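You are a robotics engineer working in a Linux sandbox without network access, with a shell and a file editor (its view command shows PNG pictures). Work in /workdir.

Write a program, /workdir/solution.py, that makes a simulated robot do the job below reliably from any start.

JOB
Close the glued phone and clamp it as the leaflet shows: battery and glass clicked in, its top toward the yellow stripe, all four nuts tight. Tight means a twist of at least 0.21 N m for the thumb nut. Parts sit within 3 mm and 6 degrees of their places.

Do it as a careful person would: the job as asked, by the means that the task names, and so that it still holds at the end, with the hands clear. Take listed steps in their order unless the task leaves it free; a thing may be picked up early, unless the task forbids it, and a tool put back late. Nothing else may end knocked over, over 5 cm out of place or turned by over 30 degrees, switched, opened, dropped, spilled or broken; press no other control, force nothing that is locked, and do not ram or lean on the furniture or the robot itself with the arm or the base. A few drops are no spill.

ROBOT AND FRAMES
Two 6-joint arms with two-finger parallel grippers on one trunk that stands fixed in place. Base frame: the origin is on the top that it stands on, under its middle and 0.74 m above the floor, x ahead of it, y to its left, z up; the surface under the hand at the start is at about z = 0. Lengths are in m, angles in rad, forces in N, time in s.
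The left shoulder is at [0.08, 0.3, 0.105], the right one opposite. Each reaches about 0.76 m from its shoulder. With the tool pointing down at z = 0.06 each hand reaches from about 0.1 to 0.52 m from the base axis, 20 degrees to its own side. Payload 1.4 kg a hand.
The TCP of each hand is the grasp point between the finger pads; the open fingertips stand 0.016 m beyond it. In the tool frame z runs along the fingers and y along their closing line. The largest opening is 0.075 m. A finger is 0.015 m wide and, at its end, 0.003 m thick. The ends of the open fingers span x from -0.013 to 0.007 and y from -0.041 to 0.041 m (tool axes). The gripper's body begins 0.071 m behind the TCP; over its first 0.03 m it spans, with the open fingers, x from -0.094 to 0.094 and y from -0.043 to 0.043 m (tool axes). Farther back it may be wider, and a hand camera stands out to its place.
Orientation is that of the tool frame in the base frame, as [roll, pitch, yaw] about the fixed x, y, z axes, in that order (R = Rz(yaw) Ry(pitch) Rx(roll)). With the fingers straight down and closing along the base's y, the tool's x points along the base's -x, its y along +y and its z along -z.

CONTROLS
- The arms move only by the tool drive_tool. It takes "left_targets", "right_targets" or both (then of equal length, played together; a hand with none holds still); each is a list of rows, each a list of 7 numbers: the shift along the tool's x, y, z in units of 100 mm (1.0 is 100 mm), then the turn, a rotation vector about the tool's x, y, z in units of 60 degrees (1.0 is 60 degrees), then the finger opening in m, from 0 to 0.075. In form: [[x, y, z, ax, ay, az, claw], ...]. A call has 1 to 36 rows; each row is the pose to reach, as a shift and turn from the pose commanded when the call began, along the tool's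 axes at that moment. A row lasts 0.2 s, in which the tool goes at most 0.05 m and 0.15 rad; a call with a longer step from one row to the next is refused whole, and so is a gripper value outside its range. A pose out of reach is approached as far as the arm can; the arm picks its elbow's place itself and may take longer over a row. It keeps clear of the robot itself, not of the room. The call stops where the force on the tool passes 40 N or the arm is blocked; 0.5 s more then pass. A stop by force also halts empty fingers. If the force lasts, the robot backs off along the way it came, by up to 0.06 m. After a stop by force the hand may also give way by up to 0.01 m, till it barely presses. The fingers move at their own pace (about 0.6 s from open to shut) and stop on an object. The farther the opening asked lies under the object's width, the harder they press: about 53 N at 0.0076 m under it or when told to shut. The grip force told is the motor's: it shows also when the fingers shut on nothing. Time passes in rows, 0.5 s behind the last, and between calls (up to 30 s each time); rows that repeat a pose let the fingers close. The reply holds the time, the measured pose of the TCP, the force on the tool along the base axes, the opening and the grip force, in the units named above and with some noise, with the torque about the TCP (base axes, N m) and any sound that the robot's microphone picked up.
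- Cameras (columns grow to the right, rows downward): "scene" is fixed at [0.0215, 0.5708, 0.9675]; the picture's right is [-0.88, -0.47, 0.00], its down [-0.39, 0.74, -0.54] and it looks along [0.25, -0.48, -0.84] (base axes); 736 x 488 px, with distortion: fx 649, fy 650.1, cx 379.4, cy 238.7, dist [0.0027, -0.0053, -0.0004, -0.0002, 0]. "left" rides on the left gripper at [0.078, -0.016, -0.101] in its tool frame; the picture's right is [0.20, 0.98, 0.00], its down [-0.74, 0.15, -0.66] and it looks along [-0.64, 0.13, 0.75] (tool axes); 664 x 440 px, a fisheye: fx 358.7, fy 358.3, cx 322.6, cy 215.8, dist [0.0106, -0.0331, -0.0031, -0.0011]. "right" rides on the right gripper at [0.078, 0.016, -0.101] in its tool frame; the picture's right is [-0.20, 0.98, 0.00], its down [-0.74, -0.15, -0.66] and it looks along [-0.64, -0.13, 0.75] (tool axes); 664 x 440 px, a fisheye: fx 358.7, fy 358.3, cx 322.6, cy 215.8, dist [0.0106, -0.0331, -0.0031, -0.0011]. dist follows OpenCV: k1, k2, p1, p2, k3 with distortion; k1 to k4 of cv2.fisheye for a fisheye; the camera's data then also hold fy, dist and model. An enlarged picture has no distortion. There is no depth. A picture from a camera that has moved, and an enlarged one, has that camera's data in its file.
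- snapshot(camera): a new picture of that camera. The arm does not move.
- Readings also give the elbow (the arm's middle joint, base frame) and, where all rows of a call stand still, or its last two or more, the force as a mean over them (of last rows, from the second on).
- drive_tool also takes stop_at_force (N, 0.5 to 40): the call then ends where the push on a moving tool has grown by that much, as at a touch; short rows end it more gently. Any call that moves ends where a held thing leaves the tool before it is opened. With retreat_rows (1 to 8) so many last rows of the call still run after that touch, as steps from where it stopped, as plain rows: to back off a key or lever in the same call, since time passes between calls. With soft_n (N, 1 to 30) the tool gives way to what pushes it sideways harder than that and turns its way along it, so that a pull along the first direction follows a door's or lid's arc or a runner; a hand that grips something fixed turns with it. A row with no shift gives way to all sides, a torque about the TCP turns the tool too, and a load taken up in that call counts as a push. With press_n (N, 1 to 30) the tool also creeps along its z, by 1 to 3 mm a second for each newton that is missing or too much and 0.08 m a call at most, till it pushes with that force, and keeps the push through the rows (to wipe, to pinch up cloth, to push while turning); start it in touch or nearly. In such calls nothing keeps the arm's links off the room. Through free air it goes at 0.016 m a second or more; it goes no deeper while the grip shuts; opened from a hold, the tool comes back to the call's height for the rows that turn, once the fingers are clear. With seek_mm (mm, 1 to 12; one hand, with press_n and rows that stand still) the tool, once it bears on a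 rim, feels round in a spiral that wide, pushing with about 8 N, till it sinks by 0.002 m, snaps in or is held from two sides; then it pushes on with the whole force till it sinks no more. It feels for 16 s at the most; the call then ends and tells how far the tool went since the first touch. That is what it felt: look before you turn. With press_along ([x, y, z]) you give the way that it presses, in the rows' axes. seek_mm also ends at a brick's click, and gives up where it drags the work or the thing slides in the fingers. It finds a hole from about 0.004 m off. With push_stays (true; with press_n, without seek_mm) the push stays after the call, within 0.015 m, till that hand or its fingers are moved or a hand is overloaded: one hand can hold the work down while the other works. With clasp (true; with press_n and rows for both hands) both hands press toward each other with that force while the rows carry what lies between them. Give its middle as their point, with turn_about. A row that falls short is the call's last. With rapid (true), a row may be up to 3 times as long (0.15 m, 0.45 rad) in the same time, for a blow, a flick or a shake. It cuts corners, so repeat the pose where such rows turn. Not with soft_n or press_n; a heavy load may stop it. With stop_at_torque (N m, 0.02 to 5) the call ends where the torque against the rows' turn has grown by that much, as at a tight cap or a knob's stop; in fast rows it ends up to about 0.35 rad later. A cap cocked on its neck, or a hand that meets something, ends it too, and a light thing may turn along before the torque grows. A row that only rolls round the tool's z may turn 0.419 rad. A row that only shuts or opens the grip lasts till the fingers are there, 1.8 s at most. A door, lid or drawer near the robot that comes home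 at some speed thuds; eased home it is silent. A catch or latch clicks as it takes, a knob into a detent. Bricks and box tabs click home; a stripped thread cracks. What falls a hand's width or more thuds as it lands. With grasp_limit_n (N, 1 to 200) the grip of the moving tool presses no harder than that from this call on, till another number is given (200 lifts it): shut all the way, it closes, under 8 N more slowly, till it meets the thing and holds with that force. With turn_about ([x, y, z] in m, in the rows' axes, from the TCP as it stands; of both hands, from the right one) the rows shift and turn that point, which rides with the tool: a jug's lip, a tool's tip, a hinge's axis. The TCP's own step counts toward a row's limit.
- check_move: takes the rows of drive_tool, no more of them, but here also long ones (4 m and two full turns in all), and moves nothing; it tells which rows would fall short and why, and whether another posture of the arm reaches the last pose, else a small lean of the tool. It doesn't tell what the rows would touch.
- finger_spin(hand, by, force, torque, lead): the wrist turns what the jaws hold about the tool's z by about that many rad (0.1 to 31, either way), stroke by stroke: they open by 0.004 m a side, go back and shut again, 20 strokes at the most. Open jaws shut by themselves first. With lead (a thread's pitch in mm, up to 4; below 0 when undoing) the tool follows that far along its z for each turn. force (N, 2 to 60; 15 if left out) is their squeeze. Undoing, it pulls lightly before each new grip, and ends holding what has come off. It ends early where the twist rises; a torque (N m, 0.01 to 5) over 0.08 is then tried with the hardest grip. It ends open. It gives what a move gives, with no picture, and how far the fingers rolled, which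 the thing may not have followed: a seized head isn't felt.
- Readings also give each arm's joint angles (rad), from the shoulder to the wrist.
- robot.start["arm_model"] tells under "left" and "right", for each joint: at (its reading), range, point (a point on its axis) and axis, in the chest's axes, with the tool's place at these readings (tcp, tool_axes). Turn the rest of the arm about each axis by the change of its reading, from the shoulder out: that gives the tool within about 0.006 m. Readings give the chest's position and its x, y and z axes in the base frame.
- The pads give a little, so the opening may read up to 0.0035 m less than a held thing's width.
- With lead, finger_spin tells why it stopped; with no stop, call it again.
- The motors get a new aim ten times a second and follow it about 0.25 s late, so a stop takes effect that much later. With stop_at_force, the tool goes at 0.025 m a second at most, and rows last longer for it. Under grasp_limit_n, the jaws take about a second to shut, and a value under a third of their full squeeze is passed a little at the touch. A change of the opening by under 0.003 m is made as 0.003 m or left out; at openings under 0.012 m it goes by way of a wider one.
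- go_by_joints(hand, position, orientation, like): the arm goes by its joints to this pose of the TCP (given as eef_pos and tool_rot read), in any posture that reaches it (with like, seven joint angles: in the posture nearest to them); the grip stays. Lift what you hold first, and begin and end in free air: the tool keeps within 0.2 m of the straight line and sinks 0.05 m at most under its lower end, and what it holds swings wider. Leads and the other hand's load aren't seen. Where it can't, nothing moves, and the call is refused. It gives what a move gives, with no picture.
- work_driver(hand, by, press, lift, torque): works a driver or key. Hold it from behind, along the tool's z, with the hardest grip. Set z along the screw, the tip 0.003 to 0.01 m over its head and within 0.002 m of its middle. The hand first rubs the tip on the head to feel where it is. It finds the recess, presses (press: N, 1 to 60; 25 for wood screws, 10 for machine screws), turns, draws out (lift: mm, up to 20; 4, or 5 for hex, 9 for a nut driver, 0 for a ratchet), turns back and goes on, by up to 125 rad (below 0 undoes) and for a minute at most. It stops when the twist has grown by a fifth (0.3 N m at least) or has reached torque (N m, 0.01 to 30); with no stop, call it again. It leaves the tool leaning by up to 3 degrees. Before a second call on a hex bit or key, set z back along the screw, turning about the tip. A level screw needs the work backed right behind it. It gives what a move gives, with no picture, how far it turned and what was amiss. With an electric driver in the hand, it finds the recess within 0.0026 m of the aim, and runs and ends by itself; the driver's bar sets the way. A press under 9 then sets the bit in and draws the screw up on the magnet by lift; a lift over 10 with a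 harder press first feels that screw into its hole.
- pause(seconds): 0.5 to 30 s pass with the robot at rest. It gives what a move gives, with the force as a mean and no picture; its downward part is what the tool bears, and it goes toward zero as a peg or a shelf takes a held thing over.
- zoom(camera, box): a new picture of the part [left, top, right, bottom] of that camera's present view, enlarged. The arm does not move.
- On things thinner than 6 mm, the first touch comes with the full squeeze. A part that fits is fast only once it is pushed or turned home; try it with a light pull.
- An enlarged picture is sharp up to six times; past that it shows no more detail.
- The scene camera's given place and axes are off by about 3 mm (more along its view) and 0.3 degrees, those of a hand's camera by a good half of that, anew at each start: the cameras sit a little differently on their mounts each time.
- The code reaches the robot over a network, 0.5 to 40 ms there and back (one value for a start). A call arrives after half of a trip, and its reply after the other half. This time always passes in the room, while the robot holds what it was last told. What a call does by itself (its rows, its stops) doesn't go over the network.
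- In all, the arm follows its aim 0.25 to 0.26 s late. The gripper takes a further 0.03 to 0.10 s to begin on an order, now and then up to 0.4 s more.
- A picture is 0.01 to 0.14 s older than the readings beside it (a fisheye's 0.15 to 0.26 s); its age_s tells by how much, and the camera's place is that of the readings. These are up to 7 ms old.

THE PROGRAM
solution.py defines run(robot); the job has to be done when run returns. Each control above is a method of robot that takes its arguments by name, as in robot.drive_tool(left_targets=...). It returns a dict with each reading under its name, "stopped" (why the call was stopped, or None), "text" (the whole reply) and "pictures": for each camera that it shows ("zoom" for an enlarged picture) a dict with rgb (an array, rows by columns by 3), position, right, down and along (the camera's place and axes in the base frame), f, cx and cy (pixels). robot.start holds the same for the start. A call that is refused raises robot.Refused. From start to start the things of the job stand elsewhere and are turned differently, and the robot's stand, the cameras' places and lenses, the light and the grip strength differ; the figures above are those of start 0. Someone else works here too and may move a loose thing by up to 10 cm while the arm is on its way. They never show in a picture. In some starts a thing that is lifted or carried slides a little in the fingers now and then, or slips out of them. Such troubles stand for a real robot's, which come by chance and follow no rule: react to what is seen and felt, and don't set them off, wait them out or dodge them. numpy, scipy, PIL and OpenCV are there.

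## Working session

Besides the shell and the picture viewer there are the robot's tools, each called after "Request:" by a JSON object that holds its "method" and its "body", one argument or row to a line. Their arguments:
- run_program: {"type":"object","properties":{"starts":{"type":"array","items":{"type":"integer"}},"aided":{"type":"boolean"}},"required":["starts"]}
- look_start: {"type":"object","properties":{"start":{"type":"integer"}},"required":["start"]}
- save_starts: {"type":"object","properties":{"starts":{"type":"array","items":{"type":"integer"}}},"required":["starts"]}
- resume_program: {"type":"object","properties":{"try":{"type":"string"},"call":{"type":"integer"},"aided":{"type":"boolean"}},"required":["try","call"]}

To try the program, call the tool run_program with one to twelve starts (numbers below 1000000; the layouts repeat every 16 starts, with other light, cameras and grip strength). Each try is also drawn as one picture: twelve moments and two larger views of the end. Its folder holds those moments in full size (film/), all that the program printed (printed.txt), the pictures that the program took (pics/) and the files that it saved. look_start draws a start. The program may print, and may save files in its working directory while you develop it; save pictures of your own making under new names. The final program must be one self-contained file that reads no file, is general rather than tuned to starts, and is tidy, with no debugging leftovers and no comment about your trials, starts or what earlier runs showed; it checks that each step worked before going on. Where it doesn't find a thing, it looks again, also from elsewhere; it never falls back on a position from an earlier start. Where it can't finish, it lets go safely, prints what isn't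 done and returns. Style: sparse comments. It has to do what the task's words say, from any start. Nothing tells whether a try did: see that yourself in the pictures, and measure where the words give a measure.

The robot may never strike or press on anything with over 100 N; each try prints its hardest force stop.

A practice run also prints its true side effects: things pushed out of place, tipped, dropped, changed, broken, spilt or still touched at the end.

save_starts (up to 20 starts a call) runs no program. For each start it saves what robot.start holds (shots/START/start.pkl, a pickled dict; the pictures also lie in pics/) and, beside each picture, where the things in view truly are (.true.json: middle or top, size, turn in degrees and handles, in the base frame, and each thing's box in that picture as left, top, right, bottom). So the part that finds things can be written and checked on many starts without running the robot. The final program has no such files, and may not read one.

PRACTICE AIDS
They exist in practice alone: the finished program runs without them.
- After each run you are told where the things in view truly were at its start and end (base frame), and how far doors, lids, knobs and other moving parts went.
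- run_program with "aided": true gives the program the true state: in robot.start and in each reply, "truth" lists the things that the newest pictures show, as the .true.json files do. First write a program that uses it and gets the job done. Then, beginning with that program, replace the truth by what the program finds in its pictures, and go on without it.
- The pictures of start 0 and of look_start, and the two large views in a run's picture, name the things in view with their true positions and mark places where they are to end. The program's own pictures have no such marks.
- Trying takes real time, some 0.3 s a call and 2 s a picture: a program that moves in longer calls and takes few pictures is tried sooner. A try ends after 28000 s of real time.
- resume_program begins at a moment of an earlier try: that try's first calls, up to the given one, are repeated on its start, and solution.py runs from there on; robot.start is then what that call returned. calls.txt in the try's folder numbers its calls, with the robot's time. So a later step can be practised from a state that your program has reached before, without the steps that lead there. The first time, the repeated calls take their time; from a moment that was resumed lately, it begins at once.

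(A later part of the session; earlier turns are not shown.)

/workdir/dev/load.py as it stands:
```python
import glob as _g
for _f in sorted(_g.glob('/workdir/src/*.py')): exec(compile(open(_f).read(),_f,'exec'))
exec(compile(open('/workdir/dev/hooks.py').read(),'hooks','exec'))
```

Request:
{"method": "run_program", "body": {
  "starts": [0,6,8,12],
  "aided": true
}}

```text
start 0: the program ran to its end; ended at 606 s after 558 calls; force stops 0; side effects: none; picture: runs/012_start0/film.png
truly, at the start (base frame, m): clamp base middle [0.376, 0.03, 0.03], turned -90.0 degrees; end cradle middle [0.496, 0.082, 0.011], turned 13.0 degrees; end cradle middle [0.222, 0.094, 0.011], turned -105.0 degrees; stop sleeve middle [0.36, 0.38, 0.014], turned 50.0 degrees; stop sleeve middle [0.472, 0.464, 0.014], turned 61.0 degrees; stop sleeve middle [0.255, -0.178, 0.014], turned -89.0 degrees; stop sleeve middle [0.178, -0.176, 0.014], turned 157.0 degrees; clamp bar middle [0.601, 0.401, 0.005], turned -67.0 degrees; clamp bar middle [0.368, -0.428, 0.005], turned -69.0 degrees; glued phone middle [0.408, 0.26, 0.016], turned -88.0 degrees; pressure pad middle [0.516, -0.329, 0.013], turned -178.0 degrees; thumb nut middle [0.201, 0.297, 0.008], turned 78.0 degrees; thumb nut middle [0.152, -0.008, 0.008], turned 117.0 degrees; thumb nut middle [0.484, -0.071, 0.008], turned -132.0 degrees; thumb nut middle [0.259, -0.104, 0.008], turned -29.0 degrees; slim battery pack middle [0.396, -0.199, 0.014], turned -92.0 degrees
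truly, at the end (base frame, m): clamp base middle [0.376, 0.03, 0.03], turned -90.0 degrees; end cradle middle [0.376, 0.081, 0.027], turned 90.0 degrees; end cradle middle [0.377, -0.021, 0.027], turned -90.0 degrees; stop sleeve middle [0.321, 0.071, 0.03], turned 30.0 degrees; stop sleeve middle [0.431, 0.071, 0.03], turned -14.0 degrees; stop sleeve middle [0.321, -0.011, 0.03], turned -80.0 degrees; stop sleeve middle [0.431, -0.011, 0.03], turned -76.0 degrees; clamp bar middle [0.375, 0.071, 0.049], turned -90.0 degrees; clamp bar middle [0.377, -0.013, 0.049], turned -90.0 degrees; glued phone middle [0.377, 0.03, 0.028], turned -90.0 degrees; pressure pad middle [0.377, 0.03, 0.047], turned -90.0 degrees; thumb nut middle [0.201, 0.297, 0.008], turned 78.0 degrees; thumb nut middle [0.484, -0.071, 0.008], turned -132.0 degrees; thumb nut middle [0.259, -0.104, 0.008], turned -29.0 degrees; front glass middle [0.377, 0.03, 0.032], turned -90.0 degrees; glass board middle [0.456, 0.261, 0.006], turned -88.0 degrees

start 6: the program ran to its end; ended at 697 s after 662 calls; force stops 0; side effects: none; picture: runs/012_start6/film.png
truly, at the start (base frame, m): clamp base middle [0.376, 0.052, 0.03], turned -166.0 degrees; end cradle middle [0.14, -0.018, 0.011], turned -85.0 degrees; end cradle middle [0.26, -0.117, 0.011], turned -11.0 degrees; stop sleeve middle [0.159, 0.056, 0.014], turned -67.0 degrees; stop sleeve middle [0.295, 0.217, 0.014], turned 81.0 degrees; stop sleeve middle [0.181, -0.192, 0.014], turned 25.0 degrees; stop sleeve middle [0.487, -0.363, 0.014], turned 108.0 degrees; clamp bar middle [0.288, 0.458, 0.005], turned -131.0 degrees; clamp bar middle [0.356, -0.318, 0.005], turned -93.0 degrees; glued phone middle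 [0.413, 0.265, 0.016], turned -90.0 degrees; pressure pad middle [0.339, -0.319, 0.023], turned -135.0 degrees; thumb nut middle [0.439, 0.447, 0.008], turned 47.0 degrees; thumb nut middle [0.196, 0.226, 0.008], turned -89.0 degrees; thumb nut middle [0.532, -0.018, 0.008], turned -86.0 degrees; thumb nut middle [0.256, -0.246, 0.008], turned -135.0 degrees; slim battery pack middle [0.403, -0.17, 0.014], turned -93.0 degrees
truly, at the end (base frame, m): clamp base middle [0.376, 0.052, 0.03], turned -167.0 degrees; end cradle middle [0.327, 0.04, 0.027], turned -167.0 degrees; end cradle middle [0.426, 0.064, 0.027], turned 14.0 degrees; stop sleeve middle [0.405, 0.115, 0.03], turned 74.0 degrees; stop sleeve middle [0.323, 0.096, 0.03], turned -121.0 degrees; stop sleeve middle [0.348, -0.012, 0.03], turned -43.0 degrees; stop sleeve middle [0.478, -0.363, 0.014], turned 112.0 degrees; clamp bar middle [0.288, 0.458, 0.005], turned -131.0 degrees; clamp bar middle [0.356, -0.317, 0.005], turned -93.0 degrees; glued phone middle [0.376, 0.051, 0.028], turned -166.0 degrees; pressure pad middle [0.375, 0.052, 0.046], turned -166.0 degrees; thumb nut middle [0.196, 0.226, 0.008], turned -89.0 degrees; thumb nut middle [0.532, -0.018, 0.008], turned -86.0 degrees; thumb nut middle [0.256, -0.246, 0.008], turned -135.0 degrees; front glass middle [0.376, 0.051, 0.032], turned -166.0 degrees; pad board middle [0.458, -0.173, 0.006], turned -93.0 degrees

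start 8: the program ran to its end; ended at 371 s after 345 calls; force stops 0; side effects: none; picture: runs/012_start8/film.png
truly, at the start (base frame, m): clamp base middle [0.205, -0.069, 0.03], turned -159.0 degrees; end cradle middle [0.231, 0.159, 0.011], turned 90.0 degrees; end cradle middle [0.198, -0.332, 0.011], turned -123.0 degrees; stop sleeve middle [0.275, 0.347, 0.014], turned 179.0 degrees; stop sleeve middle [0.231, 0.091, 0.014], turned -67.0 degrees; stop sleeve middle [0.323, -0.476, 0.014], turned -124.0 degrees; stop sleeve middle [0.205, -0.202, 0.014], turned -96.0 degrees; clamp bar middle [0.411, 0.372, 0.005], turned 28.0 degrees; clamp bar middle [0.213, -0.454, 0.005], turned 56.0 degrees; glued phone middle [0.415, 0.172, 0.016], turned -90.0 degrees; pressure pad middle [0.501, -0.02, 0.013], turned -90.0 degrees; thumb nut middle [0.354, 0.024, 0.008], turned 29.0 degrees; thumb nut middle [0.368, -0.094, 0.008], turned -24.0 degrees; thumb nut middle [0.428, -0.045, 0.008], turned 172.0 degrees; thumb nut middle [0.473, -0.502, 0.008], turned 125.0 degrees; slim battery pack middle [0.379, -0.307, 0.014], turned -93.0 degrees
truly, at the end (base frame, m): clamp base middle [0.205, -0.069, 0.03], turned -159.0 degrees; end cradle middle [0.253, -0.051, 0.027], turned 20.0 degrees; end cradle middle [0.157, -0.087, 0.027], turned -159.0 degrees; stop sleeve middle [0.275, 0.347, 0.014], turned 179.0 degrees; stop sleeve middle [0.231, 0.091, 0.014], turned -67.0 degrees; stop sleeve middle [0.323, -0.476, 0.014], turned -124.0 degrees; stop sleeve middle [0.205, -0.202, 0.014], turned -96.0 degrees; clamp bar middle [0.411, 0.372, 0.005], turned 28.0 degrees; clamp bar middle [0.213, -0.454, 0.005], turned 56.0 degrees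; glued phone middle [0.204, -0.069, 0.028], turned -159.0 degrees; pressure pad middle [0.206, -0.068, 0.046], turned 21.0 degrees; thumb nut middle [0.354, 0.024, 0.008], turned 29.0 degrees; thumb nut middle [0.368, -0.094, 0.008], turned -24.0 degrees; thumb nut middle [0.428, -0.045, 0.008], turned 172.0 degrees; thumb nut middle [0.473, -0.502, 0.008], turned 125.0 degrees; front glass middle [0.204, -0.069, 0.032], turned -159.0 degrees

start 12: the program ran to its end; ended at 455 s after 427 calls; force stops 0; side effects: none; picture: runs/012_start12/film.png
truly, at the start (base frame, m): clamp base middle [0.317, -0.124, 0.03], turned 0.0 degrees; end cradle middle [0.47, -0.097, 0.011], turned -34.0 degrees; end cradle middle [0.477, -0.212, 0.011], turned -9.0 degrees; stop sleeve middle [0.263, -0.008, 0.014], turned -9.0 degrees; stop sleeve middle [0.182, 0.067, 0.014], turned -131.0 degrees; stop sleeve middle [0.177, -0.233, 0.014], turned 94.0 degrees; stop sleeve middle [0.226, -0.584, 0.014], turned 100.0 degrees; clamp bar middle [0.252, 0.115, 0.005], turned 174.0 degrees; clamp bar middle [0.341, -0.584, 0.005], turned 96.0 degrees; glued phone middle [0.363, 0.091, 0.016], turned -89.0 degrees; pressure pad middle [0.376, -0.484, 0.019], turned -82.0 degrees; thumb nut middle [0.081, -0.137, 0.008], turned 121.0 degrees; thumb nut middle [0.179, 0.218, 0.008], turned -131.0 degrees; thumb nut middle [0.319, -0.685, 0.008], turned 83.0 degrees; thumb nut middle [0.092, -0.513, 0.008], turned 44.0 degrees; slim battery pack middle [0.263, -0.354, 0.014], turned -102.0 degrees
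truly, at the end (base frame, m): clamp base middle [0.317, -0.124, 0.03], turned 0.0 degrees; end cradle middle [0.368, -0.124, 0.027], turned 0.0 degrees; end cradle middle [0.266, -0.124, 0.027], turned 180.0 degrees; stop sleeve middle [0.274, -0.179, 0.03], turned 0.0 degrees; stop sleeve middle [0.358, -0.179, 0.03], turned -89.0 degrees; stop sleeve middle [0.275, -0.069, 0.03], turned 0.0 degrees; stop sleeve middle [0.226, -0.584, 0.014], turned 100.0 degrees; clamp bar middle [0.252, 0.115, 0.005], turned 174.0 degrees; clamp bar middle [0.341, -0.584, 0.005], turned 96.0 degrees; glued phone middle [0.316, -0.123, 0.028], turned 0.0 degrees; pressure pad middle [0.317, -0.124, 0.046], turned -1.0 degrees; thumb nut middle [0.081, -0.137, 0.008], turned 121.0 degrees; thumb nut middle [0.179, 0.218, 0.008], turned -131.0 degrees; thumb nut middle [0.319, -0.685, 0.008], turned 83.0 degrees; thumb nut middle [0.092, -0.513, 0.008], turned 44.0 degrees; front glass middle [0.316, -0.123, 0.032], turned 0.0 degrees
```

```bash
cd /workdir; for s in 0 6 8 12; do echo == $s; grep -v ' obs .* OK\| settle\|STATE\|fingers\|NEWKEYS' runs/012_start$s/log.txt | cut -c1-150 | grep -v "^\[[0-9]*\] \[[(']" | tail -n +1 | awk '{printf "%s\n",$0}' | sed 's/  */ /g' | tail -75; done | head -230
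```

```text
== 0
[30] cradle right 0.0 tilt 0
[56] lowered [-0. 0.3 0.7 0.2 0.2 -0. ] [-0.1 -0.24 0. ]
[61] seated [ 0.2 0.5 0. 0.1 -0. 0.1] 0.93
[61] cradle left 1.2 tilt 20
[87] lowered [-0. -0.1 -0. -0. -0.1 0.3] [0.83 0.51 2.85]
[92] seated [-0.1 0.2 0.1 -0.1 0.1 0.4] 0.86
[92] phone left 0.1 tilt 5
[131] lowered [-0.5 0.5 0.7 -0.1 -0.2 0.1] [-0.52 -0.04 1.66]
[136] seated [-0.5 0.6 0.5 0. -0.2 0. ] 0.79
[136] battery right 0.1 tilt 5
[205] lowered [ 1.3 -0.3 0.7 -0.5 -0.1 0. ] [-1.87 -0.82 -1.02]
[210] seated [-0.6 0.6 0.2 0. -0.1 0.6] 0.97
[210] press right 0
[222] push 5 [-0.04 0.46 5.5 ] [ 1.31 0.18 3.02 -0.13 -0.08 -0.1 ] 
[223] push 12 [ 1.04 1.39 12.17] [ 2.03 0.36 4.15 -0.02 -0.36 -0.1 ] 
[224] push 15 [-0.89 -0.65 13.7 ] [ 2.79 0.9 4.99 0.14 -0.59 -0.09] 
[225] TEXT heard: snap
[225] push 22 [-1.03 -0.1 18.62] [ 3.39 1.16 6.95 0.26 -0.81 -0.09] snap
[230] seated [-0.4 0.1 -1.3 -0. -0.1 0.5] 0.89
[230] glass left 0.1 tilt 5
[253] lowered [-0.4 -0.3 1.3 -0. 0. 0.1] [ 2.51 -3.15 3.4 ]
[258] seated [-0.4 -0.3 0. 0.1 0.1 0.1] 0.97
[258] press left 0
[265] push 5 [-0.18 0.07 5.12] [ 0.2 -0.29 1.15 -0.11 -0.07 0.03] 
[266] push 12 [-0.87 0.64 10.41] [ 1.05 -1.44 2.04 -0.36 -0.17 0.03] 
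[267] push 17 [-0.44 0.6 16.49] [ 0.65 -1.56 2.63 -0.41 -0.06 0.03] 
[268] push 21 [-1.75 1.31 18.72] [ 0.41 -1.36 3.14 -0.38 -0.05 0.02] 
[269] TEXT heard: snap
[269] push 25 [-1.7 0.76 22.98] [ 0.65 -2.15 4.75 -0.59 -0.08 0.02] snap
[274] seated [-0.9 -0.3 -1.3 0.1 0.1 0.1] 1.0
[274] []
[274] pad right 0.2 tilt 5
[328] lowered [ 0.1 -0.6 0. -0.3 0.1 -0.2] [ 0.49 -0.29 1.39]
[333] seated [ 0.1 -0.5 0.1 -0.2 -0. -0.2] 0.98
[333] sleeve left 0.0 tilt 0
[362] lowered [-0. -0.5 5.8 -0. 0.1 -0.1] [ 0.07 -0.15 0.79]
[367] seated [-0.2 -0.6 -0. 0. -0.1 -0. ] 0.93
[367] sleeve right 0.0 tilt 0
[392] lowered [-0.3 0.1 6.5 -0. 0. -0.1] [ 0.2 -0.43 0.77]
[397] seated [-0.4 0.3 0. -0. -0.1 0. ] 0.94
[397] sleeve right 0.3 tilt -5
[422] lowered [-0.1 0.4 7. 0.2 -0.4 -0.2] [ 0.39 -0.16 0.78]
[427] seated [-0.3 0.3 -0. -0. -0. 0. ] 0.89
[427] sleeve left 0.3 tilt 10
[470] lowered [ 0.1 -0.4 5. 0.4 -0.5 -0.4] [0.89 0.92 0.16]
[475] seated [ 0.4 -0.3 -0. 0.1 -0. 0. ] 0.89
[475] bar right 0.8 tilt 5
[512] lowered [ 0.6 0.5 0.5 -0.4 -0.1 0. ] [1.1 0.7 0.5]
[517] seated [ 0.7 0.7 -0.2 -0.2 0. 0. ] 0.86
[517] bar left 2.5 tilt 20
[553] lowered [ 0.5 0.9 0.6 0.5 -0.4 -0. ] [ 0.59 -0.34 0.21]
[558] seated [ 0.7 -0.7 -0.3 -0.1 -0. 0.3] 0.86
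== 6
[612] TEXT stops so far: 1
[613] TEXT stops so far: 1
[616] TEXT stops so far: 1
[617] TEXT stops so far: 1
[618] TEXT stops so far: 1
[619] TEXT stops so far: 1
[620] TEXT stops so far: 1
[621] TEXT stops so far: 1
[622] TEXT stops so far: 1
[624] lowered [-0.2 -0.9 -0.5 -1. 0.4 -0.1] [1.62 0.1 4.87]
[625] TEXT stops so far: 1
[626] TEXT stops so far: 1
[627] TEXT stops so far: 1
[629] seated [ 0.4 -0.8 -0. -0. -0. 0. ] 0.83
[629] sleeve right 0.9 tilt 15
[630] TEXT stops so far: 1
[631] TEXT stops so far: 1
[633] TEXT stops so far: 1
[634] obs right sleeve FAIL sup 0.56 n 49 z 1.1 [ 0.8 0.5 -0.5 0.2 -0. 0.1] fits 4 0.1s
[635] TEXT stops so far: 1
[636] obs right sleeve FAIL sup 0.56 n 48 z 0.5 [ 0.9 0.4 -0.2 0.2 0.1 0. ] fits 12 0.2s
[637] TEXT stops so far: 1
[637] TROUBLE the part isn't where it was
[639] TEXT stops so far: 1
[640] TEXT stops so far: 1
[641] TEXT stops so far: 1
[642] sleeve right 0.9 tilt 15
[643] TEXT stops so far: 1
[644] TEXT stops so far: 1
[646] TEXT stops so far: 1
[647] obs right sleeve FAIL sup 0.58 n 50 z 1.0 [-0.2 -0.6 -0.1 -0. 0. 0. ] fits 4 0.1s
[648] TEXT stops so far: 1
[650] TEXT stops so far: 1
[651] TEXT stops so far: 1
[652] TEXT stops so far: 1
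[653] TEXT stops so far: 1
[654] TEXT stops so far: 1
[655] TEXT stops so far: 1
[656] TEXT stops so far: 1
[657] TEXT stops so far: 1
[658] TEXT stops so far: 1
[659] obs right sleeve FAIL sup 0.22 n 17 z 1.1 [ 0.6 1.2 -0.3 0.2 -0.1 -0. ] fits 4 0.1s
[660] TEXT stops so far: 1
[661] obs right sleeve FAIL sup 0.37 n 35 z 1.2 [ 0.9 3.4 -0.7 -0.1 -0.3 0. ] fits 12 0.2s
[662] TEXT stops so far: 1
[662] Traceback (most recent call last):
 File "solution.py", line 9, in run
 try: arm,slot=job.fill(kind)
 ~~~~~~~~^^^^^^
 File "/workdir/src/h_job.py", line 168, in fill
 self.take(arm, part, grip, way_in)
 ~~~~~~~~~^^^^^^^^^^^^^^^^^^^^^^^^^
 File "/workdir/src/h_job.py", line 79, in take
 sight()
 ~~~~~^^
 File "/workdir/src/h_job.py", line 73, in sight
 raise Trouble("the part isn't where it was")
<run_path>.Trouble: the part isn't where it was

During handling of the above exception, another exception occurred:

Traceback (most recent call last):
 File "solution.py", line 18, in run
 arm,slot=job.fill(kind)
 ~~~~~~~~^^^^^^
 File "/workdir/src/h_job.py", line 168, in fill
 self.take(arm, part, grip, way_in)
 ~~~~~~~~~^^^^^^^^^^^^^^^^^^^^^^^^^
 File "/workdir/src/h_job.py", line 82, in take
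 sight()
 ~~~~~^^
 File "/workdir/src/h_job.py", line 73, in sight
 raise Trouble("the part isn't where it was")
<run_path>.Trouble: the part isn't where it was

== 8
[30] cradle left 0.0 tilt 0
[70] lowered [ 0.2 -0.3 0. -0.1 -0.1 -0.3] [-0.35 -0.07 1.38]
[75] seated [ 0.2 -0.3 0. -0.1 0.1 -0.3] 0.92
[75] cradle right 2.9 tilt -15
[105] lowered [ 0.4 -0.4 0.2 -0. 0.1 0.4] [ 1.35 -1.16 3.41]
[110] seated [ 0.5 -0. 0.1 0.1 -0. 0. ] 0.99
[110] phone left 0.0 tilt 0
[138] lowered [-0.5 -0.1 1. 0.2 -0.1 0.1] [-0.23 -0.08 0.72]
[143] seated [-0.7 -0.3 0.4 -0.1 -0. 0.2] 0.84
[143] battery right 0.0 tilt 0
[203] lowered [ 0.9 0.1 0.6 0.1 0.5 -0.5] [ 0.33 0.22 -0.58]
[208] seated [-0.5 0.3 0. -0. -0. -0.3] 0.95
[208] press right 0
[215] push 3 [ 0.09 -0.76 3.59] [-0.53 -0.03 0.84 0.14 0.11 -0.04] 
[216] push 12 [-0.11 -0.49 10.33] [-1.73 0.23 1.24 0.31 0.43 -0.03] 
[217] push 17 [-0.32 -0.66 16.05] [-1.9 -0.07 1.5 0.28 0.43 -0.04] 
[218] TEXT heard: snap
[218] push 21 [ 0.15 -0.15 19.29] [-2.34 0.13 2.49 0.32 0.59 -0.04] snap
[223] seated [ 0.3 0.1 -1.9 0. -0.1 -0.2] 0.99
[223] glass left 0.0 tilt 0
[258] lowered [-0.1 0.4 0.7 0.2 0.1 -0.2] [-0.21 0.02 0.5 ]
[263] seated [-0.1 0.1 -0. 0. 0. -0.3] 0.99
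[263] press left 0
[271] push 4 [ 0.64 -2.15 5.53] [ 0.31 1.3 1.9 0.15 -0.18 -0.1 ] 
[272] push 11 [-0.37 0.08 10.35] [ 1.18 0.35 2.7 0.01 -0.37 -0.13] 
[273] push 17 [-0.28 -0.69 15.55] [ 1.64 0.25 3.3 -0.04 -0.52 -0.13] 
[274] push 21 [-0.13 -0.85 20.05] [ 1.78 0.03 4.02 -0.19 -0.59 -0.15] 
[275] TEXT heard: snap
[275] push 24 [-0.35 -0.84 21.92] [ 2.72 -2.15 6.58 -0.6 -0.82 -0.16] snap
[280] seated [ 0.1 0. -1.3 -0. -0. -0.3] 0.99
[280] []
[280] pad right 1.4 tilt -10
[312] lowered [ 1. 0.4 -0.3 0.1 -0.1 -0.1] [0.75 0.14 2.22]
[317] seated [ 1. 0.4 -0.3 -0. -0.1 -0.2] 0.99
[317] sleeve left 0.0 tilt 0
[326] obs left sleeve FAIL sup 0.52 n 49 z 1.4 [ 0.2 -0.8 -0.3 -0.1 -0.1 0.1] fits 4 0.0s
[328] obs left sleeve FAIL sup 0.53 n 50 z 0.4 [ 0.2 -0.9 -0.2 -0.1 -0.1 -0. ] fits 12 0.1s
[329] TROUBLE the part isn't where it was
[334] sleeve left 0.0 tilt 0
[342] obs left sleeve FAIL sup 0.49 n 46 z 0.3 [-0.3 -0.1 0.2 -0. 0.1 0. ] fits 4 0.1s
[344] obs left sleeve FAIL sup 0.51 n 48 z 0.3 [-0.4 -0.1 0.3 -0.1 0. 0. ] fits 12 0.2s
[345] Traceback (most recent call last):
 File "solution.py", line 9, in run
 try: arm,slot=job.fill(kind)
 ~~~~~~~~^^^^^^
 File "/workdir/src/h_job.py", line 168, in fill
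 self.take(arm, part, grip, way_in)
 ~~~~~~~~~^^^^^^^^^^^^^^^^^^^^^^^^^
 File "/workdir/src/h_job.py", line 82, in take
 sight()
 ~~~~~^^
 File "/workdir/src/h_job.py", line 73, in sight
 raise Trouble("the part isn't where it was")
<run_path>.Trouble: the part isn't where it was

During handling of the above exception, another exception occurred:

Traceback (most recent call last):
 File "solution.py", line 18, in run
 arm,slot=job.fill(kind)
 ~~~~~~~~^^^^^^
 File "/workdir/src/h_job.py", line 168, in fill
 self.take(arm, part, grip, way_in)
 ~~~~~~~~~^^^^^^^^^^^^^^^^^^^^^^^^^
 File "/workdir/src/h_job.py", line 82, in take
 sight()
 ~~~~~^^
 File "/workdir/src/h_job.py", line 73, in sight
 raise Trouble("the part isn't where it was")
<run_path>.Trouble: the part isn't where it was

== 12
[87] lowered [-0.4 0.9 0.8 0.3 -0.3 0.2] [-0.08 0. 0.32]
[92] seated [-0.5 0.7 0.1 0. 0.1 -0. ] 0.91
[92] phone left 1.2 tilt 20
[134] lowered [-0.7 -0.1 0.8 -0.2 -0.3 0.1] [ 2.35 -3.93 1.81]
[139] seated [-0.6 0. 0.5 0.1 -0.1 0.1] 0.76
[139] battery right 0.0 tilt 0
[208] lowered [ 1.4 -0.1 0.9 0.7 0.6 0.3] [ 0.77 -0.36 -0.24]
[213] seated [ 0.1 0. -0.1 0.1 -0.2 0.6] 0.97
[213] press right 0
[220] push 3 [0.87 0.43 3.72] [-0.08 -0.01 0.22 -0.1 0.22 0.07] 
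[221] push 11 [ 0.22 0.23 11.17] [-0.75 1.25 1.26 0.29 0.43 0.07] 
[222] TEXT heard: snap
[222] push 16 [-0.53 -0.33 14.81] [-0.86 1.11 2.38 0.3 0.36 0.07] snap
[227] seated [ 0.8 -0. -1.8 0.1 -0.3 0.7] 0.99
[227] glass left 2.5 tilt -15
[260] lowered [-0.1 -0.1 2.6 -0.1 -0.1 -0. ] [0.37 0.21 0.64]
[265] seated [ 0.1 -0. -0. -0. -0.1 -0.2] 1.0
[265] press right 0
[274] push 4 [-0.56 -0.21 3.91] [-1.56 0.48 0.52 0.22 0.45 -0.03] 
[275] push 12 [-0.39 -0.38 9.97] [-2.11 1.34 1.16 0.56 0.51 -0.03] 
[276] push 19 [-0.76 -1.03 16.38] [-2.12 1.5 1.8 0.56 0.62 -0.04] 
[277] push 22 [-0.05 -0.06 21.41] [-2.16 1.45 2.14 0.56 0.61 -0.04] 
[278] TEXT heard: snap
[278] push 24 [-0.54 -0.72 21.61] [-2.08 1.65 3.08 0.67 0.5 -0.04] snap
[283] seated [ 0.1 -0.1 -1.3 -0. -0.1 0.1] 1.0
[283] []
[283] pad right 0.0 tilt 0
[308] lowered [ 0. -0.2 0.6 0.1 -0.1 -0.2] [-0.12 0.27 1.98]
```

```bash
cd /workdir; ls; wc -l src/*.py dev/*.py solution.py; cat solution.py; ls runs | tail -20
```

```text
dev
pics
runs
shots
solution.py
src
start0
   151 src/a_geom.py
   316 src/b_vision.py
   175 src/c_parts.py
   270 src/d_arm.py
   122 src/e_plan.py
   157 src/g_bench.py
   210 src/h_job.py
    56 dev/devlib.py
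    25 dev/exp.py
    19 dev/fake.py
   120 dev/hooks.py
    17 dev/layouts.py
     3 dev/load.py
    15 dev/plot.py
    90 dev/pshapes.py
    19 dev/r_glass.py
    27 dev/r_phone.py
    34 dev/refine.py
     5 dev/sheet.py
     4 dev/sheet2.py
    15 dev/t1.py
    24 dev/t10.py
    14 dev/t11.py
    48 dev/t12.py
    10 dev/t13.py
    13 dev/t14.py
    14 dev/t2.py
    23 dev/t3.py
     9 dev/t4.py
    44 dev/t5.py
     5 dev/t6.py
    24 dev/t7.py
    30 dev/t8.py
    17 dev/t9.py
    24 dev/vis.py
    24 solution.py
  2173 total
exec(open('/workdir/dev/load.py').read())
def run(robot):
    install(); job=Job(robot)
    try:
        truth_survey(job)
        for arm in job.arms: job.calibrate(arm)
        for kind in (CRADLE,CRADLE,PHONE,BATTERY,GLASS,PAD,SLEEVE,SLEEVE,SLEEVE,SLEEVE,BAR,BAR):
            save_state(job,kind.name)
            try: arm,slot=job.fill(kind)
            except Trouble as e:
                log('TROUBLE',e); job.wire.picture('scene'); arm=[a for a in job.arms if a.busy][0]
                if arm.held: raise
                job.withdraw(arm); job.park(arm); job.wire.picture('scene')
                for p in job.lying():
                    if p.kind is kind: job.parts.remove(p)
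                for t in DEV.truth:
                    if NAMES.get(t['name']) is kind and t['foot_top_z'][0]<0.014: job.add(kind,truepose(t),ANYHOW if kind is PAD else ON_TABLE)
                arm,slot=job.fill(kind)
            log(tr(BASE),tr(kind))
            if kind in (BATTERY,GLASS):
                save_state(job,'press')
                arm=job.press(slot); job.inspect(arm,slot); log(tr(kind))
        save_state(job,'nuts')
    except Exception: log(traceback.format_exc())
006_start3
006_start4
007_start12
007_start14
007_start5
007_start8
008_start0
008_start13
008_start3
009_start6
009_start8
010_start12
010_start3
010_start8
011_start8
012_start0
012_start12
012_start6
012_start8
tmp
```

```bash
cd /workdir; cat src/a_geom.py src/b_vision.py
```

```text
import cv2
import numpy as np
from scipy.spatial import ConvexHull
from scipy.spatial.transform import Rotation

MM = 0.001
DEG = np.pi / 180
UP = np.array([0.0, 0.0, 1.0])
UNITS = np.array([MM] * 3 + [DEG] * 3)


# ---------------------------------------------------------------- geometry

def pose(R=None, p=None):
    T = np.eye(4)
    if R is not None:
        T[:3, :3] = R
    if p is not None:
        T[:3, 3] = p
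    return T


def shift(x, y, z):
    return pose(p=(x, y, z))


def turn(axis, a):
    i, j = ((1, 2), (2, 0), (0, 1))["xyz".index(axis)]
    T = np.eye(4)
    T[i, i] = T[j, j] = np.cos(a)
    T[j, i] = np.sin(a)
    T[i, j] = -T[j, i]
    return T


def flat(x, y, z, yaw):
    return shift(x, y, z) @ turn("z", yaw)


def inv(T):
    return pose(T[:3, :3].T, -T[:3, :3].T @ T[:3, 3])


def apply(T, pts):
    return np.asarray(pts, float) @ T[:3, :3].T + T[:3, 3]


def rotmat(v):
    return cv2.Rodrigues(np.array(v, float))[0]


def rotvec(R):
    return Rotation.from_matrix(R[:3, :3]).as_rotvec()


def step(v):
    return pose(rotmat(v[3:]), v[:3])


def unstep(T):
    return np.r_[T[:3, 3], rotvec(T)]


def wrap(a, period=2 * np.pi):
    return (a + period / 2) % period - period / 2


def unit(v):
    return v / (np.linalg.norm(v, axis=-1, keepdims=True) + 1e-12)


def norm(v):
    return float(np.linalg.norm(v))


def yaw_of(T):
    return float(np.arctan2(T[1, 0] - T[0, 1], T[0, 0] + T[1, 1]))


def tilt_of(T):
    return float(np.arccos(np.clip(T[2, 2], -1, 1)))


def raised(T, dz):
    return shift(0, 0, dz) @ T


def blend(A, B, s):
    return pose(A[:3, :3] @ rotmat(s * rotvec(inv(A) @ B)), (1 - s) * A[:3, 3] + s * B[:3, 3])


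# ---------------------------------------------------------------- arm kinematics

ROOT = {"left": np.array([0.06, 0.3, 0.1051]), "right": np.array([0.06, -0.3, 0.1051])}
SHOULDER, UPPER, FORE, FORE_BEND, WRIST = 0.02, 0.264, 0.2522, 0.2402, 0.0741
TOOL = shift(0.044, 0, 0.1662)
Q_LOW = np.array([-2.5, -1.53, 0.56, -1.535, -1.53, -2.059])
Q_HIGH = np.array([2.5, 2.05, 3.05, 1.535, 1.53, 2.059])


def links(side, q):
    """Frames at the six joints, then the tool."""
    a = shift(*ROOT[side]) @ turn("z", q[0])
    b = a @ shift(SHOULDER, 0, 0) @ turn("y", q[1])
    c = b @ shift(0, 0, UPPER) @ turn("y", q[2] - FORE_BEND)
    d = c @ shift(0, 0, FORE) @ turn("y", q[3] + FORE_BEND)
    e = d @ shift(0, 0, WRIST) @ turn("x", q[4])
    f = e @ turn("z", q[5])
    return a, b, c, d, e, f, f @ TOOL


def forward(side, q):
    return links(side, q)[-1]


def inverse(side, T):
    """Joint angles of the elbow-up posture for one or many poses; NaN beyond the arm's length."""
    W = T @ inv(TOOL)
    x, y, z = np.moveaxis(W[..., :3, 3] - ROOT[side], -1, 0)
    az = np.arctan2(y, x)
    cos, sin = np.cos(az)[..., None], np.sin(az)[..., None]
    out, across = cos * W[..., 0, :3] + sin * W[..., 1, :3], cos * W[..., 1, :3] - sin * W[..., 0, :3]
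    pitch = np.arctan2(out[..., 2], W[..., 2, 2]) % (2 * np.pi)
    side_lean = -np.arcsin(np.clip(across[..., 2], -1, 1))
    roll = np.arctan2(across[..., 0], across[..., 1])
    r = np.hypot(x, y) - SHOULDER - WRIST * np.sin(pitch)
    h = z - WRIST * np.cos(pitch)
    c = (r * r + h * h - UPPER ** 2 - FORE ** 2) / (2 * UPPER * FORE)
    bend = np.arccos(np.where(np.abs(c) < 0.995, c, np.nan))
    lift = np.arctan2(r, h) - np.arctan2(FORE * np.sin(bend), UPPER + FORE * c)
    elbow = bend + FORE_BEND
    return np.stack([az, lift, elbow, pitch - lift - elbow, side_lean, roll], -1)


def leeway(q):
    """Smallest distance of a joint from its limits, in rad."""
    return np.nan_to_num(np.minimum(q - Q_LOW, Q_HIGH - q).min(-1), nan=-1.0)


def jacobian(side, q, point):
    """Motion (shift, turn; base axes) per joint motion of a point given in the tool's frame."""
    frames = links(side, q)
    tip = apply(frames[-1], point)
    axes = np.array([F[:3, k] for F, k in zip(frames, (2, 1, 1, 1, 0, 2))])
    arms = tip - np.array([F[:3, 3] for F in frames[:6]])
    return np.vstack([np.cross(axes, arms).T, axes.T])


def tool_down(p, yaw, tilt=0.0):
    """Tool pose at p: the camera looks toward yaw, the fingers lean that way by tilt."""
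    return flat(*p, yaw) @ turn("y", np.pi - tilt)


# ---------------------------------------------------------------- pictures

class Picture:
    def __init__(self, data):
        self.rgb = data["rgb"]
        self.focal = np.array([data["f"], data.get("fy", data["f"])], float)
        self.centre = np.array([data["cx"], data["cy"]], float)
        self.fisheye = data.get("model") == "fisheye"
        self.dist = np.array(data.get("dist", np.zeros(5)), float)
        u, _, vt = np.linalg.svd(np.array([data["right"], data["down"], data["along"]]).T)
        self.pose = pose(u @ vt, data["position"])
        self.size = np.array(self.rgb.shape[1::-1])
        self.blurs = {}

    def warp(self, r):
        k = self.dist
        if not self.fisheye:
            return r * (1 + k[0] * r ** 2 + k[1] * r ** 4)
        t = np.arctan(r)
        return t * (1 + t * t * (k[0] + t * t * (k[1] + t * t * (k[2] + t * t * k[3]))))

    def project(self, X):
        """Pixels of points given in the camera's frame."""
        X = np.asarray(X, float)
        xy = X[..., :2] / np.maximum(X[..., 2:], 0.3 * np.linalg.norm(X, axis=-1, keepdims=True))
        r = np.linalg.norm(xy, axis=-1, keepdims=True) + 1e-12
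        return xy / r * self.warp(r) * self.focal + self.centre

    def rays(self, uv):
        xy = (np.asarray(uv, float) - self.centre) / self.focal
        d = np.linalg.norm(xy, axis=-1, keepdims=True) + 1e-12
        if self.fisheye or self.dist.any():
            table = np.tan(np.linspace(0, 1.25, 600))
            xy = xy / d * np.interp(d, self.warp(table), table)
        return unit(np.concatenate([xy, np.ones_like(d)], -1))

    def shows(self, X, margin=2.0):
        uv = self.project(X)
        ahead = X[..., 2] > 0.52 * np.linalg.norm(X, axis=-1)
        return ahead & (uv > margin).all(-1) & (uv < self.size - 1 - margin).all(-1)

    def blurred(self, sigma):
        if sigma not in self.blurs:
            self.blurs[sigma] = cv2.GaussianBlur(self.rgb.astype(np.float32), (0, 0), sigma)
        return self.blurs[sigma]


# ---------------------------------------------------------------- shapes

# A cue weighs the change of log colour across an edge; it is positive toward the part.
BRIGHT = np.array([1, 1, 1]) / 3
WHITE = np.array([0.0, 0.2, 0.8])
GREEN = np.array([-0.7, 1.0, -0.3])
BLUE = np.array([-1.0, 0.0, 1.0])
YELLOW = np.array([0.5, 0.5, -1.0])
COPPER = np.array([1.0, -0.5, -0.5])
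DARK = np.array([-1.0, 0.0, 0.0])
ANY = np.zeros(3)


def rect(x0, x1, y0, y1):
    return np.array([[x0, y0], [x1, y0], [x1, y1], [x0, y1]], float)


def ring(x, y, r, n=16):
    a = (np.arange(n) + 0.5) * 2 * np.pi / n
    return np.c_[x + r * np.cos(a), y + r * np.sin(a)]


def rounded(hx, hy, r, n=3):
    a = np.linspace(0, np.pi / 2, n + 1)
    return np.vstack([np.c_[sx * (hx - r) + r * np.cos(a + k * np.pi / 2), sy * (hy - r) + r * np.sin(a + k * np.pi / 2)]
                      for k, (sx, sy) in enumerate([(1, 1), (-1, 1), (-1, -1), (1, -1)])])


class Shape:
    """Edges to look for and convex solids that hide them; built in mm, kept in m."""

    def __init__(self, spacing=2.0, graze=0.08):
        self.spacing, self.graze = spacing, graze
        self.edges = np.zeros((0, 8, 3))
        self.rods = []
        self.solids, self.hulls = [], []
        self.points = np.zeros((0, 3))

    def edge(self, a, b, n1, n2, outer, crease):
        """Edge a-b with face 1 on its left; a cue of None leaves that case out."""
        a, b = np.array(a, float), np.array(b, float)
        d, length = unit(b - a), norm(b - a)
        count = max(1, int(length / self.spacing + 0.37))
        rows = np.zeros((count, 8, 3))
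        rows[:, 0] = (a + np.outer((np.arange(count) + 0.5) / count, b - a)) * MM
        cues = [np.full(3, np.nan) if c is None else c for c in (outer, crease)]
        rows[:, 1:] = [d, n1, n2, np.cross(n1, d), np.cross(d, n2), *cues]
        self.edges = np.concatenate([self.edges, rows])

    def solid(self, points):
        points = np.array(points, float) * MM
        planes = ConvexHull(points).equations
        self.solids.append(planes[np.unique(planes.round(6), axis=0, return_index=True)[1]])
        self.hulls.append(points)
        self.points = np.vstack([self.points, points])

    def block(self, poly, z0, z1):
        self.solid([[x, y, z] for x, y in poly for z in (z0, z1)])

    def rim(self, poly, z, outer, crease, up=1):
        for a, b in zip(poly, np.roll(poly, -1, 0)):
            side = unit(np.array([b[1] - a[1], a[0] - b[0], 0]))
            self.edge([*a, z], [*b, z], *((UP, side) if up > 0 else (side, -UP)), outer, crease)

    def corners(self, poly, z0, z1, outer):
        sides = unit(np.c_[(np.roll(poly, -1, 0) - poly)[:, ::-1] * [1, -1], np.zeros(len(poly))])
        for i, p in enumerate(poly):
            self.edge([*p, z0], [*p, z1], sides[i - 1], sides[i], outer, None)

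    def prism(self, poly, z0, z1, outer, crease=BRIGHT):
        self.block(poly, z0, z1)
        self.rim(poly, z1, outer, crease)
        self.rim(poly, z0, outer, None, up=-1)
        self.corners(poly, z0, z1, outer)

    def decal(self, poly, z, cue):
        for a, b in zip(poly, np.roll(poly, -1, 0)):
            self.edge([*a, z], [*b, z], UP, UP, None, cue)

    def hole(self, x, y, r, z, cue=-BRIGHT):
        self.decal(ring(x, y, r), z, cue)

    def rod(self, x, y, r, z0, z1, cue):
        count = max(1, int((z1 - z0) / self.spacing + 0.37))
        for z in z0 + (np.arange(count) + 0.5) / count * (z1 - z0):
            self.rods.append([x * MM, y * MM, z * MM, r * MM, *cue])

    def facing(self, eye):
        """Edge points turned to the eye: place, tangent, way into the part, cue."""
        P, D, n1, n2, f1, f2, outer, crease = self.edges.transpose(1, 0, 2)
        view = unit(eye - P)
        one, two = (n1 * view).sum(1), (n2 * view).sum(1)
        cue = np.where(((one > 0) & (two > 0))[:, None], crease, outer)
        keep = (np.maximum(one, two) > self.graze) & ~np.isnan(cue[:, 0])
        keep &= (np.minimum(one, two) <= 0) | (np.minimum(one, two) > self.graze)
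        found = [np.stack([P, D, np.where((one > 0)[:, None], f1, f2), cue], 1)[keep]]
        if self.rods:
            rods = np.array(self.rods)
            to = (eye - rods[:, :3]) * [1, 1, 0]
            c = np.minimum(rods[:, 3:4] / np.linalg.norm(to, axis=1, keepdims=True), 1)
            for sign in (1, -1):
                out = unit(to) * c + sign * np.cross(UP, unit(to)) * np.sqrt(1 - c * c)
                found.append(np.stack([rods[:, :3] + out * rods[:, 3:4], np.tile(UP, (len(rods), 1)), -out,
                                       rods[:, 4:]], 1)[c[:, 0] < 0.5])
        return np.concatenate(found)

    def hides(self, eye, P, grow):
        """Which of the points lie behind a solid."""
        hidden = np.zeros(len(P), bool)
        for planes in self.solids:
            room = grow - planes[:, 3] - planes[:, :3] @ eye
            rate = (P - eye) @ planes[:, :3].T
            t = room / np.where(np.abs(rate) < 1e-12, 1e-12, rate)
            first = np.where(rate < -1e-12, t, 0).max(1)
            last = np.where(rate > -1e-12, t, 1).min(1)
            hidden |= first < np.minimum(last, 1)
        return hidden


# ---------------------------------------------------------------- fitting shapes to pictures

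def loose(*sigma):
    """A spread from shifts in mm and turns in degrees."""
    return np.diag(UNITS * sigma)[:, np.array(sigma) > 0]


class Body:
    """A shape on its parent or the camera, free to leave its nominal pose by spread @ z with z about 1."""

    def __init__(self, shape, nominal, parent=None, spread=None, seen=True, margin=1.5 * MM):
        self.shape, self.nominal, self.parent, self.seen, self.margin = shape, nominal, parent, seen, margin
        self.spread = np.zeros((6, 0)) if spread is None else spread
        self.z = np.zeros(self.spread.shape[1])
        self.cov = np.eye(len(self.z))
        self.count = self.matched = 0

    @property
    def delta(self):
        return self.spread @ self.z

    @property
    def local(self):
        return self.nominal @ step(self.delta)

    @property
    def pose(self):
        return self.local if self.parent is None else self.parent.pose @ self.local

    @property
    def chain(self):
        return [self] + ([] if self.parent is None else self.parent.chain)

    @property
    def support(self):
        return self.matched / max(self.count, 1)


class Edges:
    """The edge points of some bodies that a picture should show."""

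    def __init__(self, picture, bodies):
        self.picture = picture
        poses = [b.pose for b in bodies]
        rows, owner = [np.zeros((0, 4, 3))], [np.zeros(0, int)]
        for i, (b, T) in enumerate(zip(bodies, poses)):
            if b.shape is not None and b.seen:
                e = b.shape.facing(inv(T)[:3, 3])
                e[:, :3] = e[:, :3] @ T[:3, :3].T
                e[:, 0] += T[:3, 3]
                rows.append(e[picture.shows(e[:, 0], 4)])
                owner.append(np.full(len(rows[-1]), i))
        rows, owner = np.concatenate(rows), np.concatenate(owner)
        roots = np.array([id(b.chain[-1]) for b in bodies])
        for b, T, root in zip(bodies, poses, roots):
            if b.shape is not None and b.shape.solids and len(rows):
                back, kin = inv(T), roots[owner] == root
                P, hidden = apply(back, rows[:, 0]), np.zeros(len(rows), bool)
                for group, grow in ((kin, -0.25 * MM), (~kin, b.margin)):
                    if group.any():
                        hidden[group] = b.shape.hides(back[:3, 3], P[group], grow)
                rows, owner = rows[~hidden], owner[~hidden]
        X, eps = rows[:, 0], 1e-5
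        uv = picture.project(X)
        slopes = np.stack([(picture.project(X + eps * a) - uv) / eps for a in np.eye(3)], -1)
        along = np.einsum("nij,nj->ni", slopes, rows[:, 1])
        normal = unit(along)[:, ::-1] * [1, -1]
        normal *= np.where((np.einsum("nij,nj->ni", slopes, rows[:, 2]) * normal).sum(1) < 0, -1, 1)[:, None]
        gain = np.einsum("ni,nij->nj", normal, slopes)
        self.X, self.uv, self.normal, self.gain, self.cue, self.owner = X, uv, normal, gain, rows[:, 3], owner
        self.weight = np.clip(np.linalg.norm(along, axis=1) / np.linalg.norm(gain, axis=1), 0.05, 1)
        self.pixel = max(1.0, float(np.sqrt(picture.focal[0] / 450)))

    def jacobian(self, bodies, columns):
        """Pixel shift along each normal per sigma of each freedom."""
        J = np.zeros((len(self.X), sum(len(c) for c in columns)))
        for b, cols in zip(bodies, columns):
            if len(cols):
                moved = np.array([any(a is b for a in other.chain) for other in bodies])[self.owner]
                T = b.pose
                axes = T[:3, :3] @ rotmat(b.delta[3:]).T
                g = self.gain[moved]
                J[np.ix_(moved, cols)] = np.c_[g @ axes, np.cross(self.X[moved] - T[:3, 3], g) @ axes] @ b.spread
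        return J

    def search(self, radius, keep=3):
        """The likeliest colour steps along each normal: offsets in pixels, and weights."""
        pace = float(max(0.7, 2.0 ** np.round(np.log2(radius / 14))))
        n = int(radius / pace) + 4
        t = np.arange(-n, n + 1) * pace
        side = self.normal[:, ::-1] * [1, -1]
        image, line = self.picture.blurred(max(0.7, 0.8 * pace)), 0
        for s in (-1.5, 0, 1.5):
            at = (self.uv + s * self.pixel * side)[:, None] + t[None, :, None] * self.normal[:, None]
            line = line + cv2.remap(image, at.astype(np.float32), None, cv2.INTER_LINEAR,
                                    borderMode=cv2.BORDER_REPLICATE) / 3
        slope = np.linalg.norm(line[:, 2:] - line[:, :-2], axis=2)[:, 1:-1]
        logs = np.log(line + 8)
        change = np.einsum("nlc,nc->nl", logs[:, 4:] - logs[:, :-4], self.cue.astype(np.float32))
        fits = np.where(self.cue.any(1)[:, None], np.clip(change / 0.12, 0, 1), 0.7)[:, 1:-1]
        before, mid, after = slope[:, :-2], slope[:, 1:-1], slope[:, 2:]
        score = ((mid > before) & (mid >= after) & (mid > 3)) * fits * mid / (mid + 14)
        best = np.argsort(-score, axis=1)[:, :keep]
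        fine = 0.5 * (before - after) / np.minimum(before - 2 * mid + after, -1e-3)
        offsets = t[3:-3][best] + pace * np.clip(np.take_along_axis(fine, best, 1), -0.5, 0.5)
        return offsets, np.take_along_axis(score, best, 1)


def fit(pictures, bodies, reach=(8, 3, 1.2)):
    """Moves the bodies onto the edges in pictures from one camera place; reach (mm) narrows pass by pass."""
    sizes = np.cumsum([0] + [len(b.z) for b in bodies])
    columns = [np.arange(a, b) for a, b in zip(sizes, sizes[1:])]
    z, H, seen = np.concatenate([b.z for b in bodies]), np.eye(sizes[-1]), []
    for far in reach:
        seen = [e for e in (Edges(p, bodies) for p in pictures) if len(e.X)]
        if not seen:
            break
        J, offsets, scores, wide, fine = [], [], [], [], []
        for e in seen:
            J.append(e.jacobian(bodies, columns))
            radius = max(far * MM * float(np.median(np.linalg.norm(e.gain, axis=1))), 3 * e.pixel)
            e.offsets, e.scores = e.search(radius)
            offsets.append(e.offsets)
            scores.append(e.scores)
            fine.append(np.full(len(e.X), 0.6 * e.pixel))
            wide.append(np.clip(1.5 * np.linalg.norm(J[-1], axis=1), fine[-1], radius / 2))
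        J, offsets, scores, wide, fine = map(np.concatenate, (J, offsets, scores, wide, fine))
        weight = np.concatenate([e.weight for e in seen])
        dz = np.zeros(len(z))
        for narrow in (1, 1, 0.7, 0.7, 0.5, 0.5, 0.35, 0.35, 0.25, 0.25):
            spread = np.maximum(wide * narrow, fine)
            miss = offsets - (J @ dz)[:, None]
            belief = scores * np.exp(-0.5 * (miss / spread[:, None]) ** 2)
            total = belief.sum(1) + 1e-9
            w = weight * total / (total + 0.15) / (2.5 * spread) ** 2
            H = np.eye(len(z)) + J.T @ (J * w[:, None])
            dz = np.linalg.solve(H, J.T @ (w * (belief * offsets).sum(1) / total) - z)
        z = z + dz
        for b, cols in zip(bodies, columns):
            b.z = z[cols]
    cov = np.linalg.inv(H)
    if seen:
        hit = ((np.abs(offsets - (J @ dz)[:, None]) < 2.2 * fine[:, None]) & (scores > 0.15)).any(1)
        owner = np.concatenate([e.owner for e in seen])
    for i, (b, cols) in enumerate(zip(bodies, columns)):
        b.cov = cov[np.ix_(cols, cols)]
        b.count = float(weight[owner == i].sum()) if seen else 0
        b.matched = float(weight[hit & (owner == i)].sum()) if seen else 0
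```

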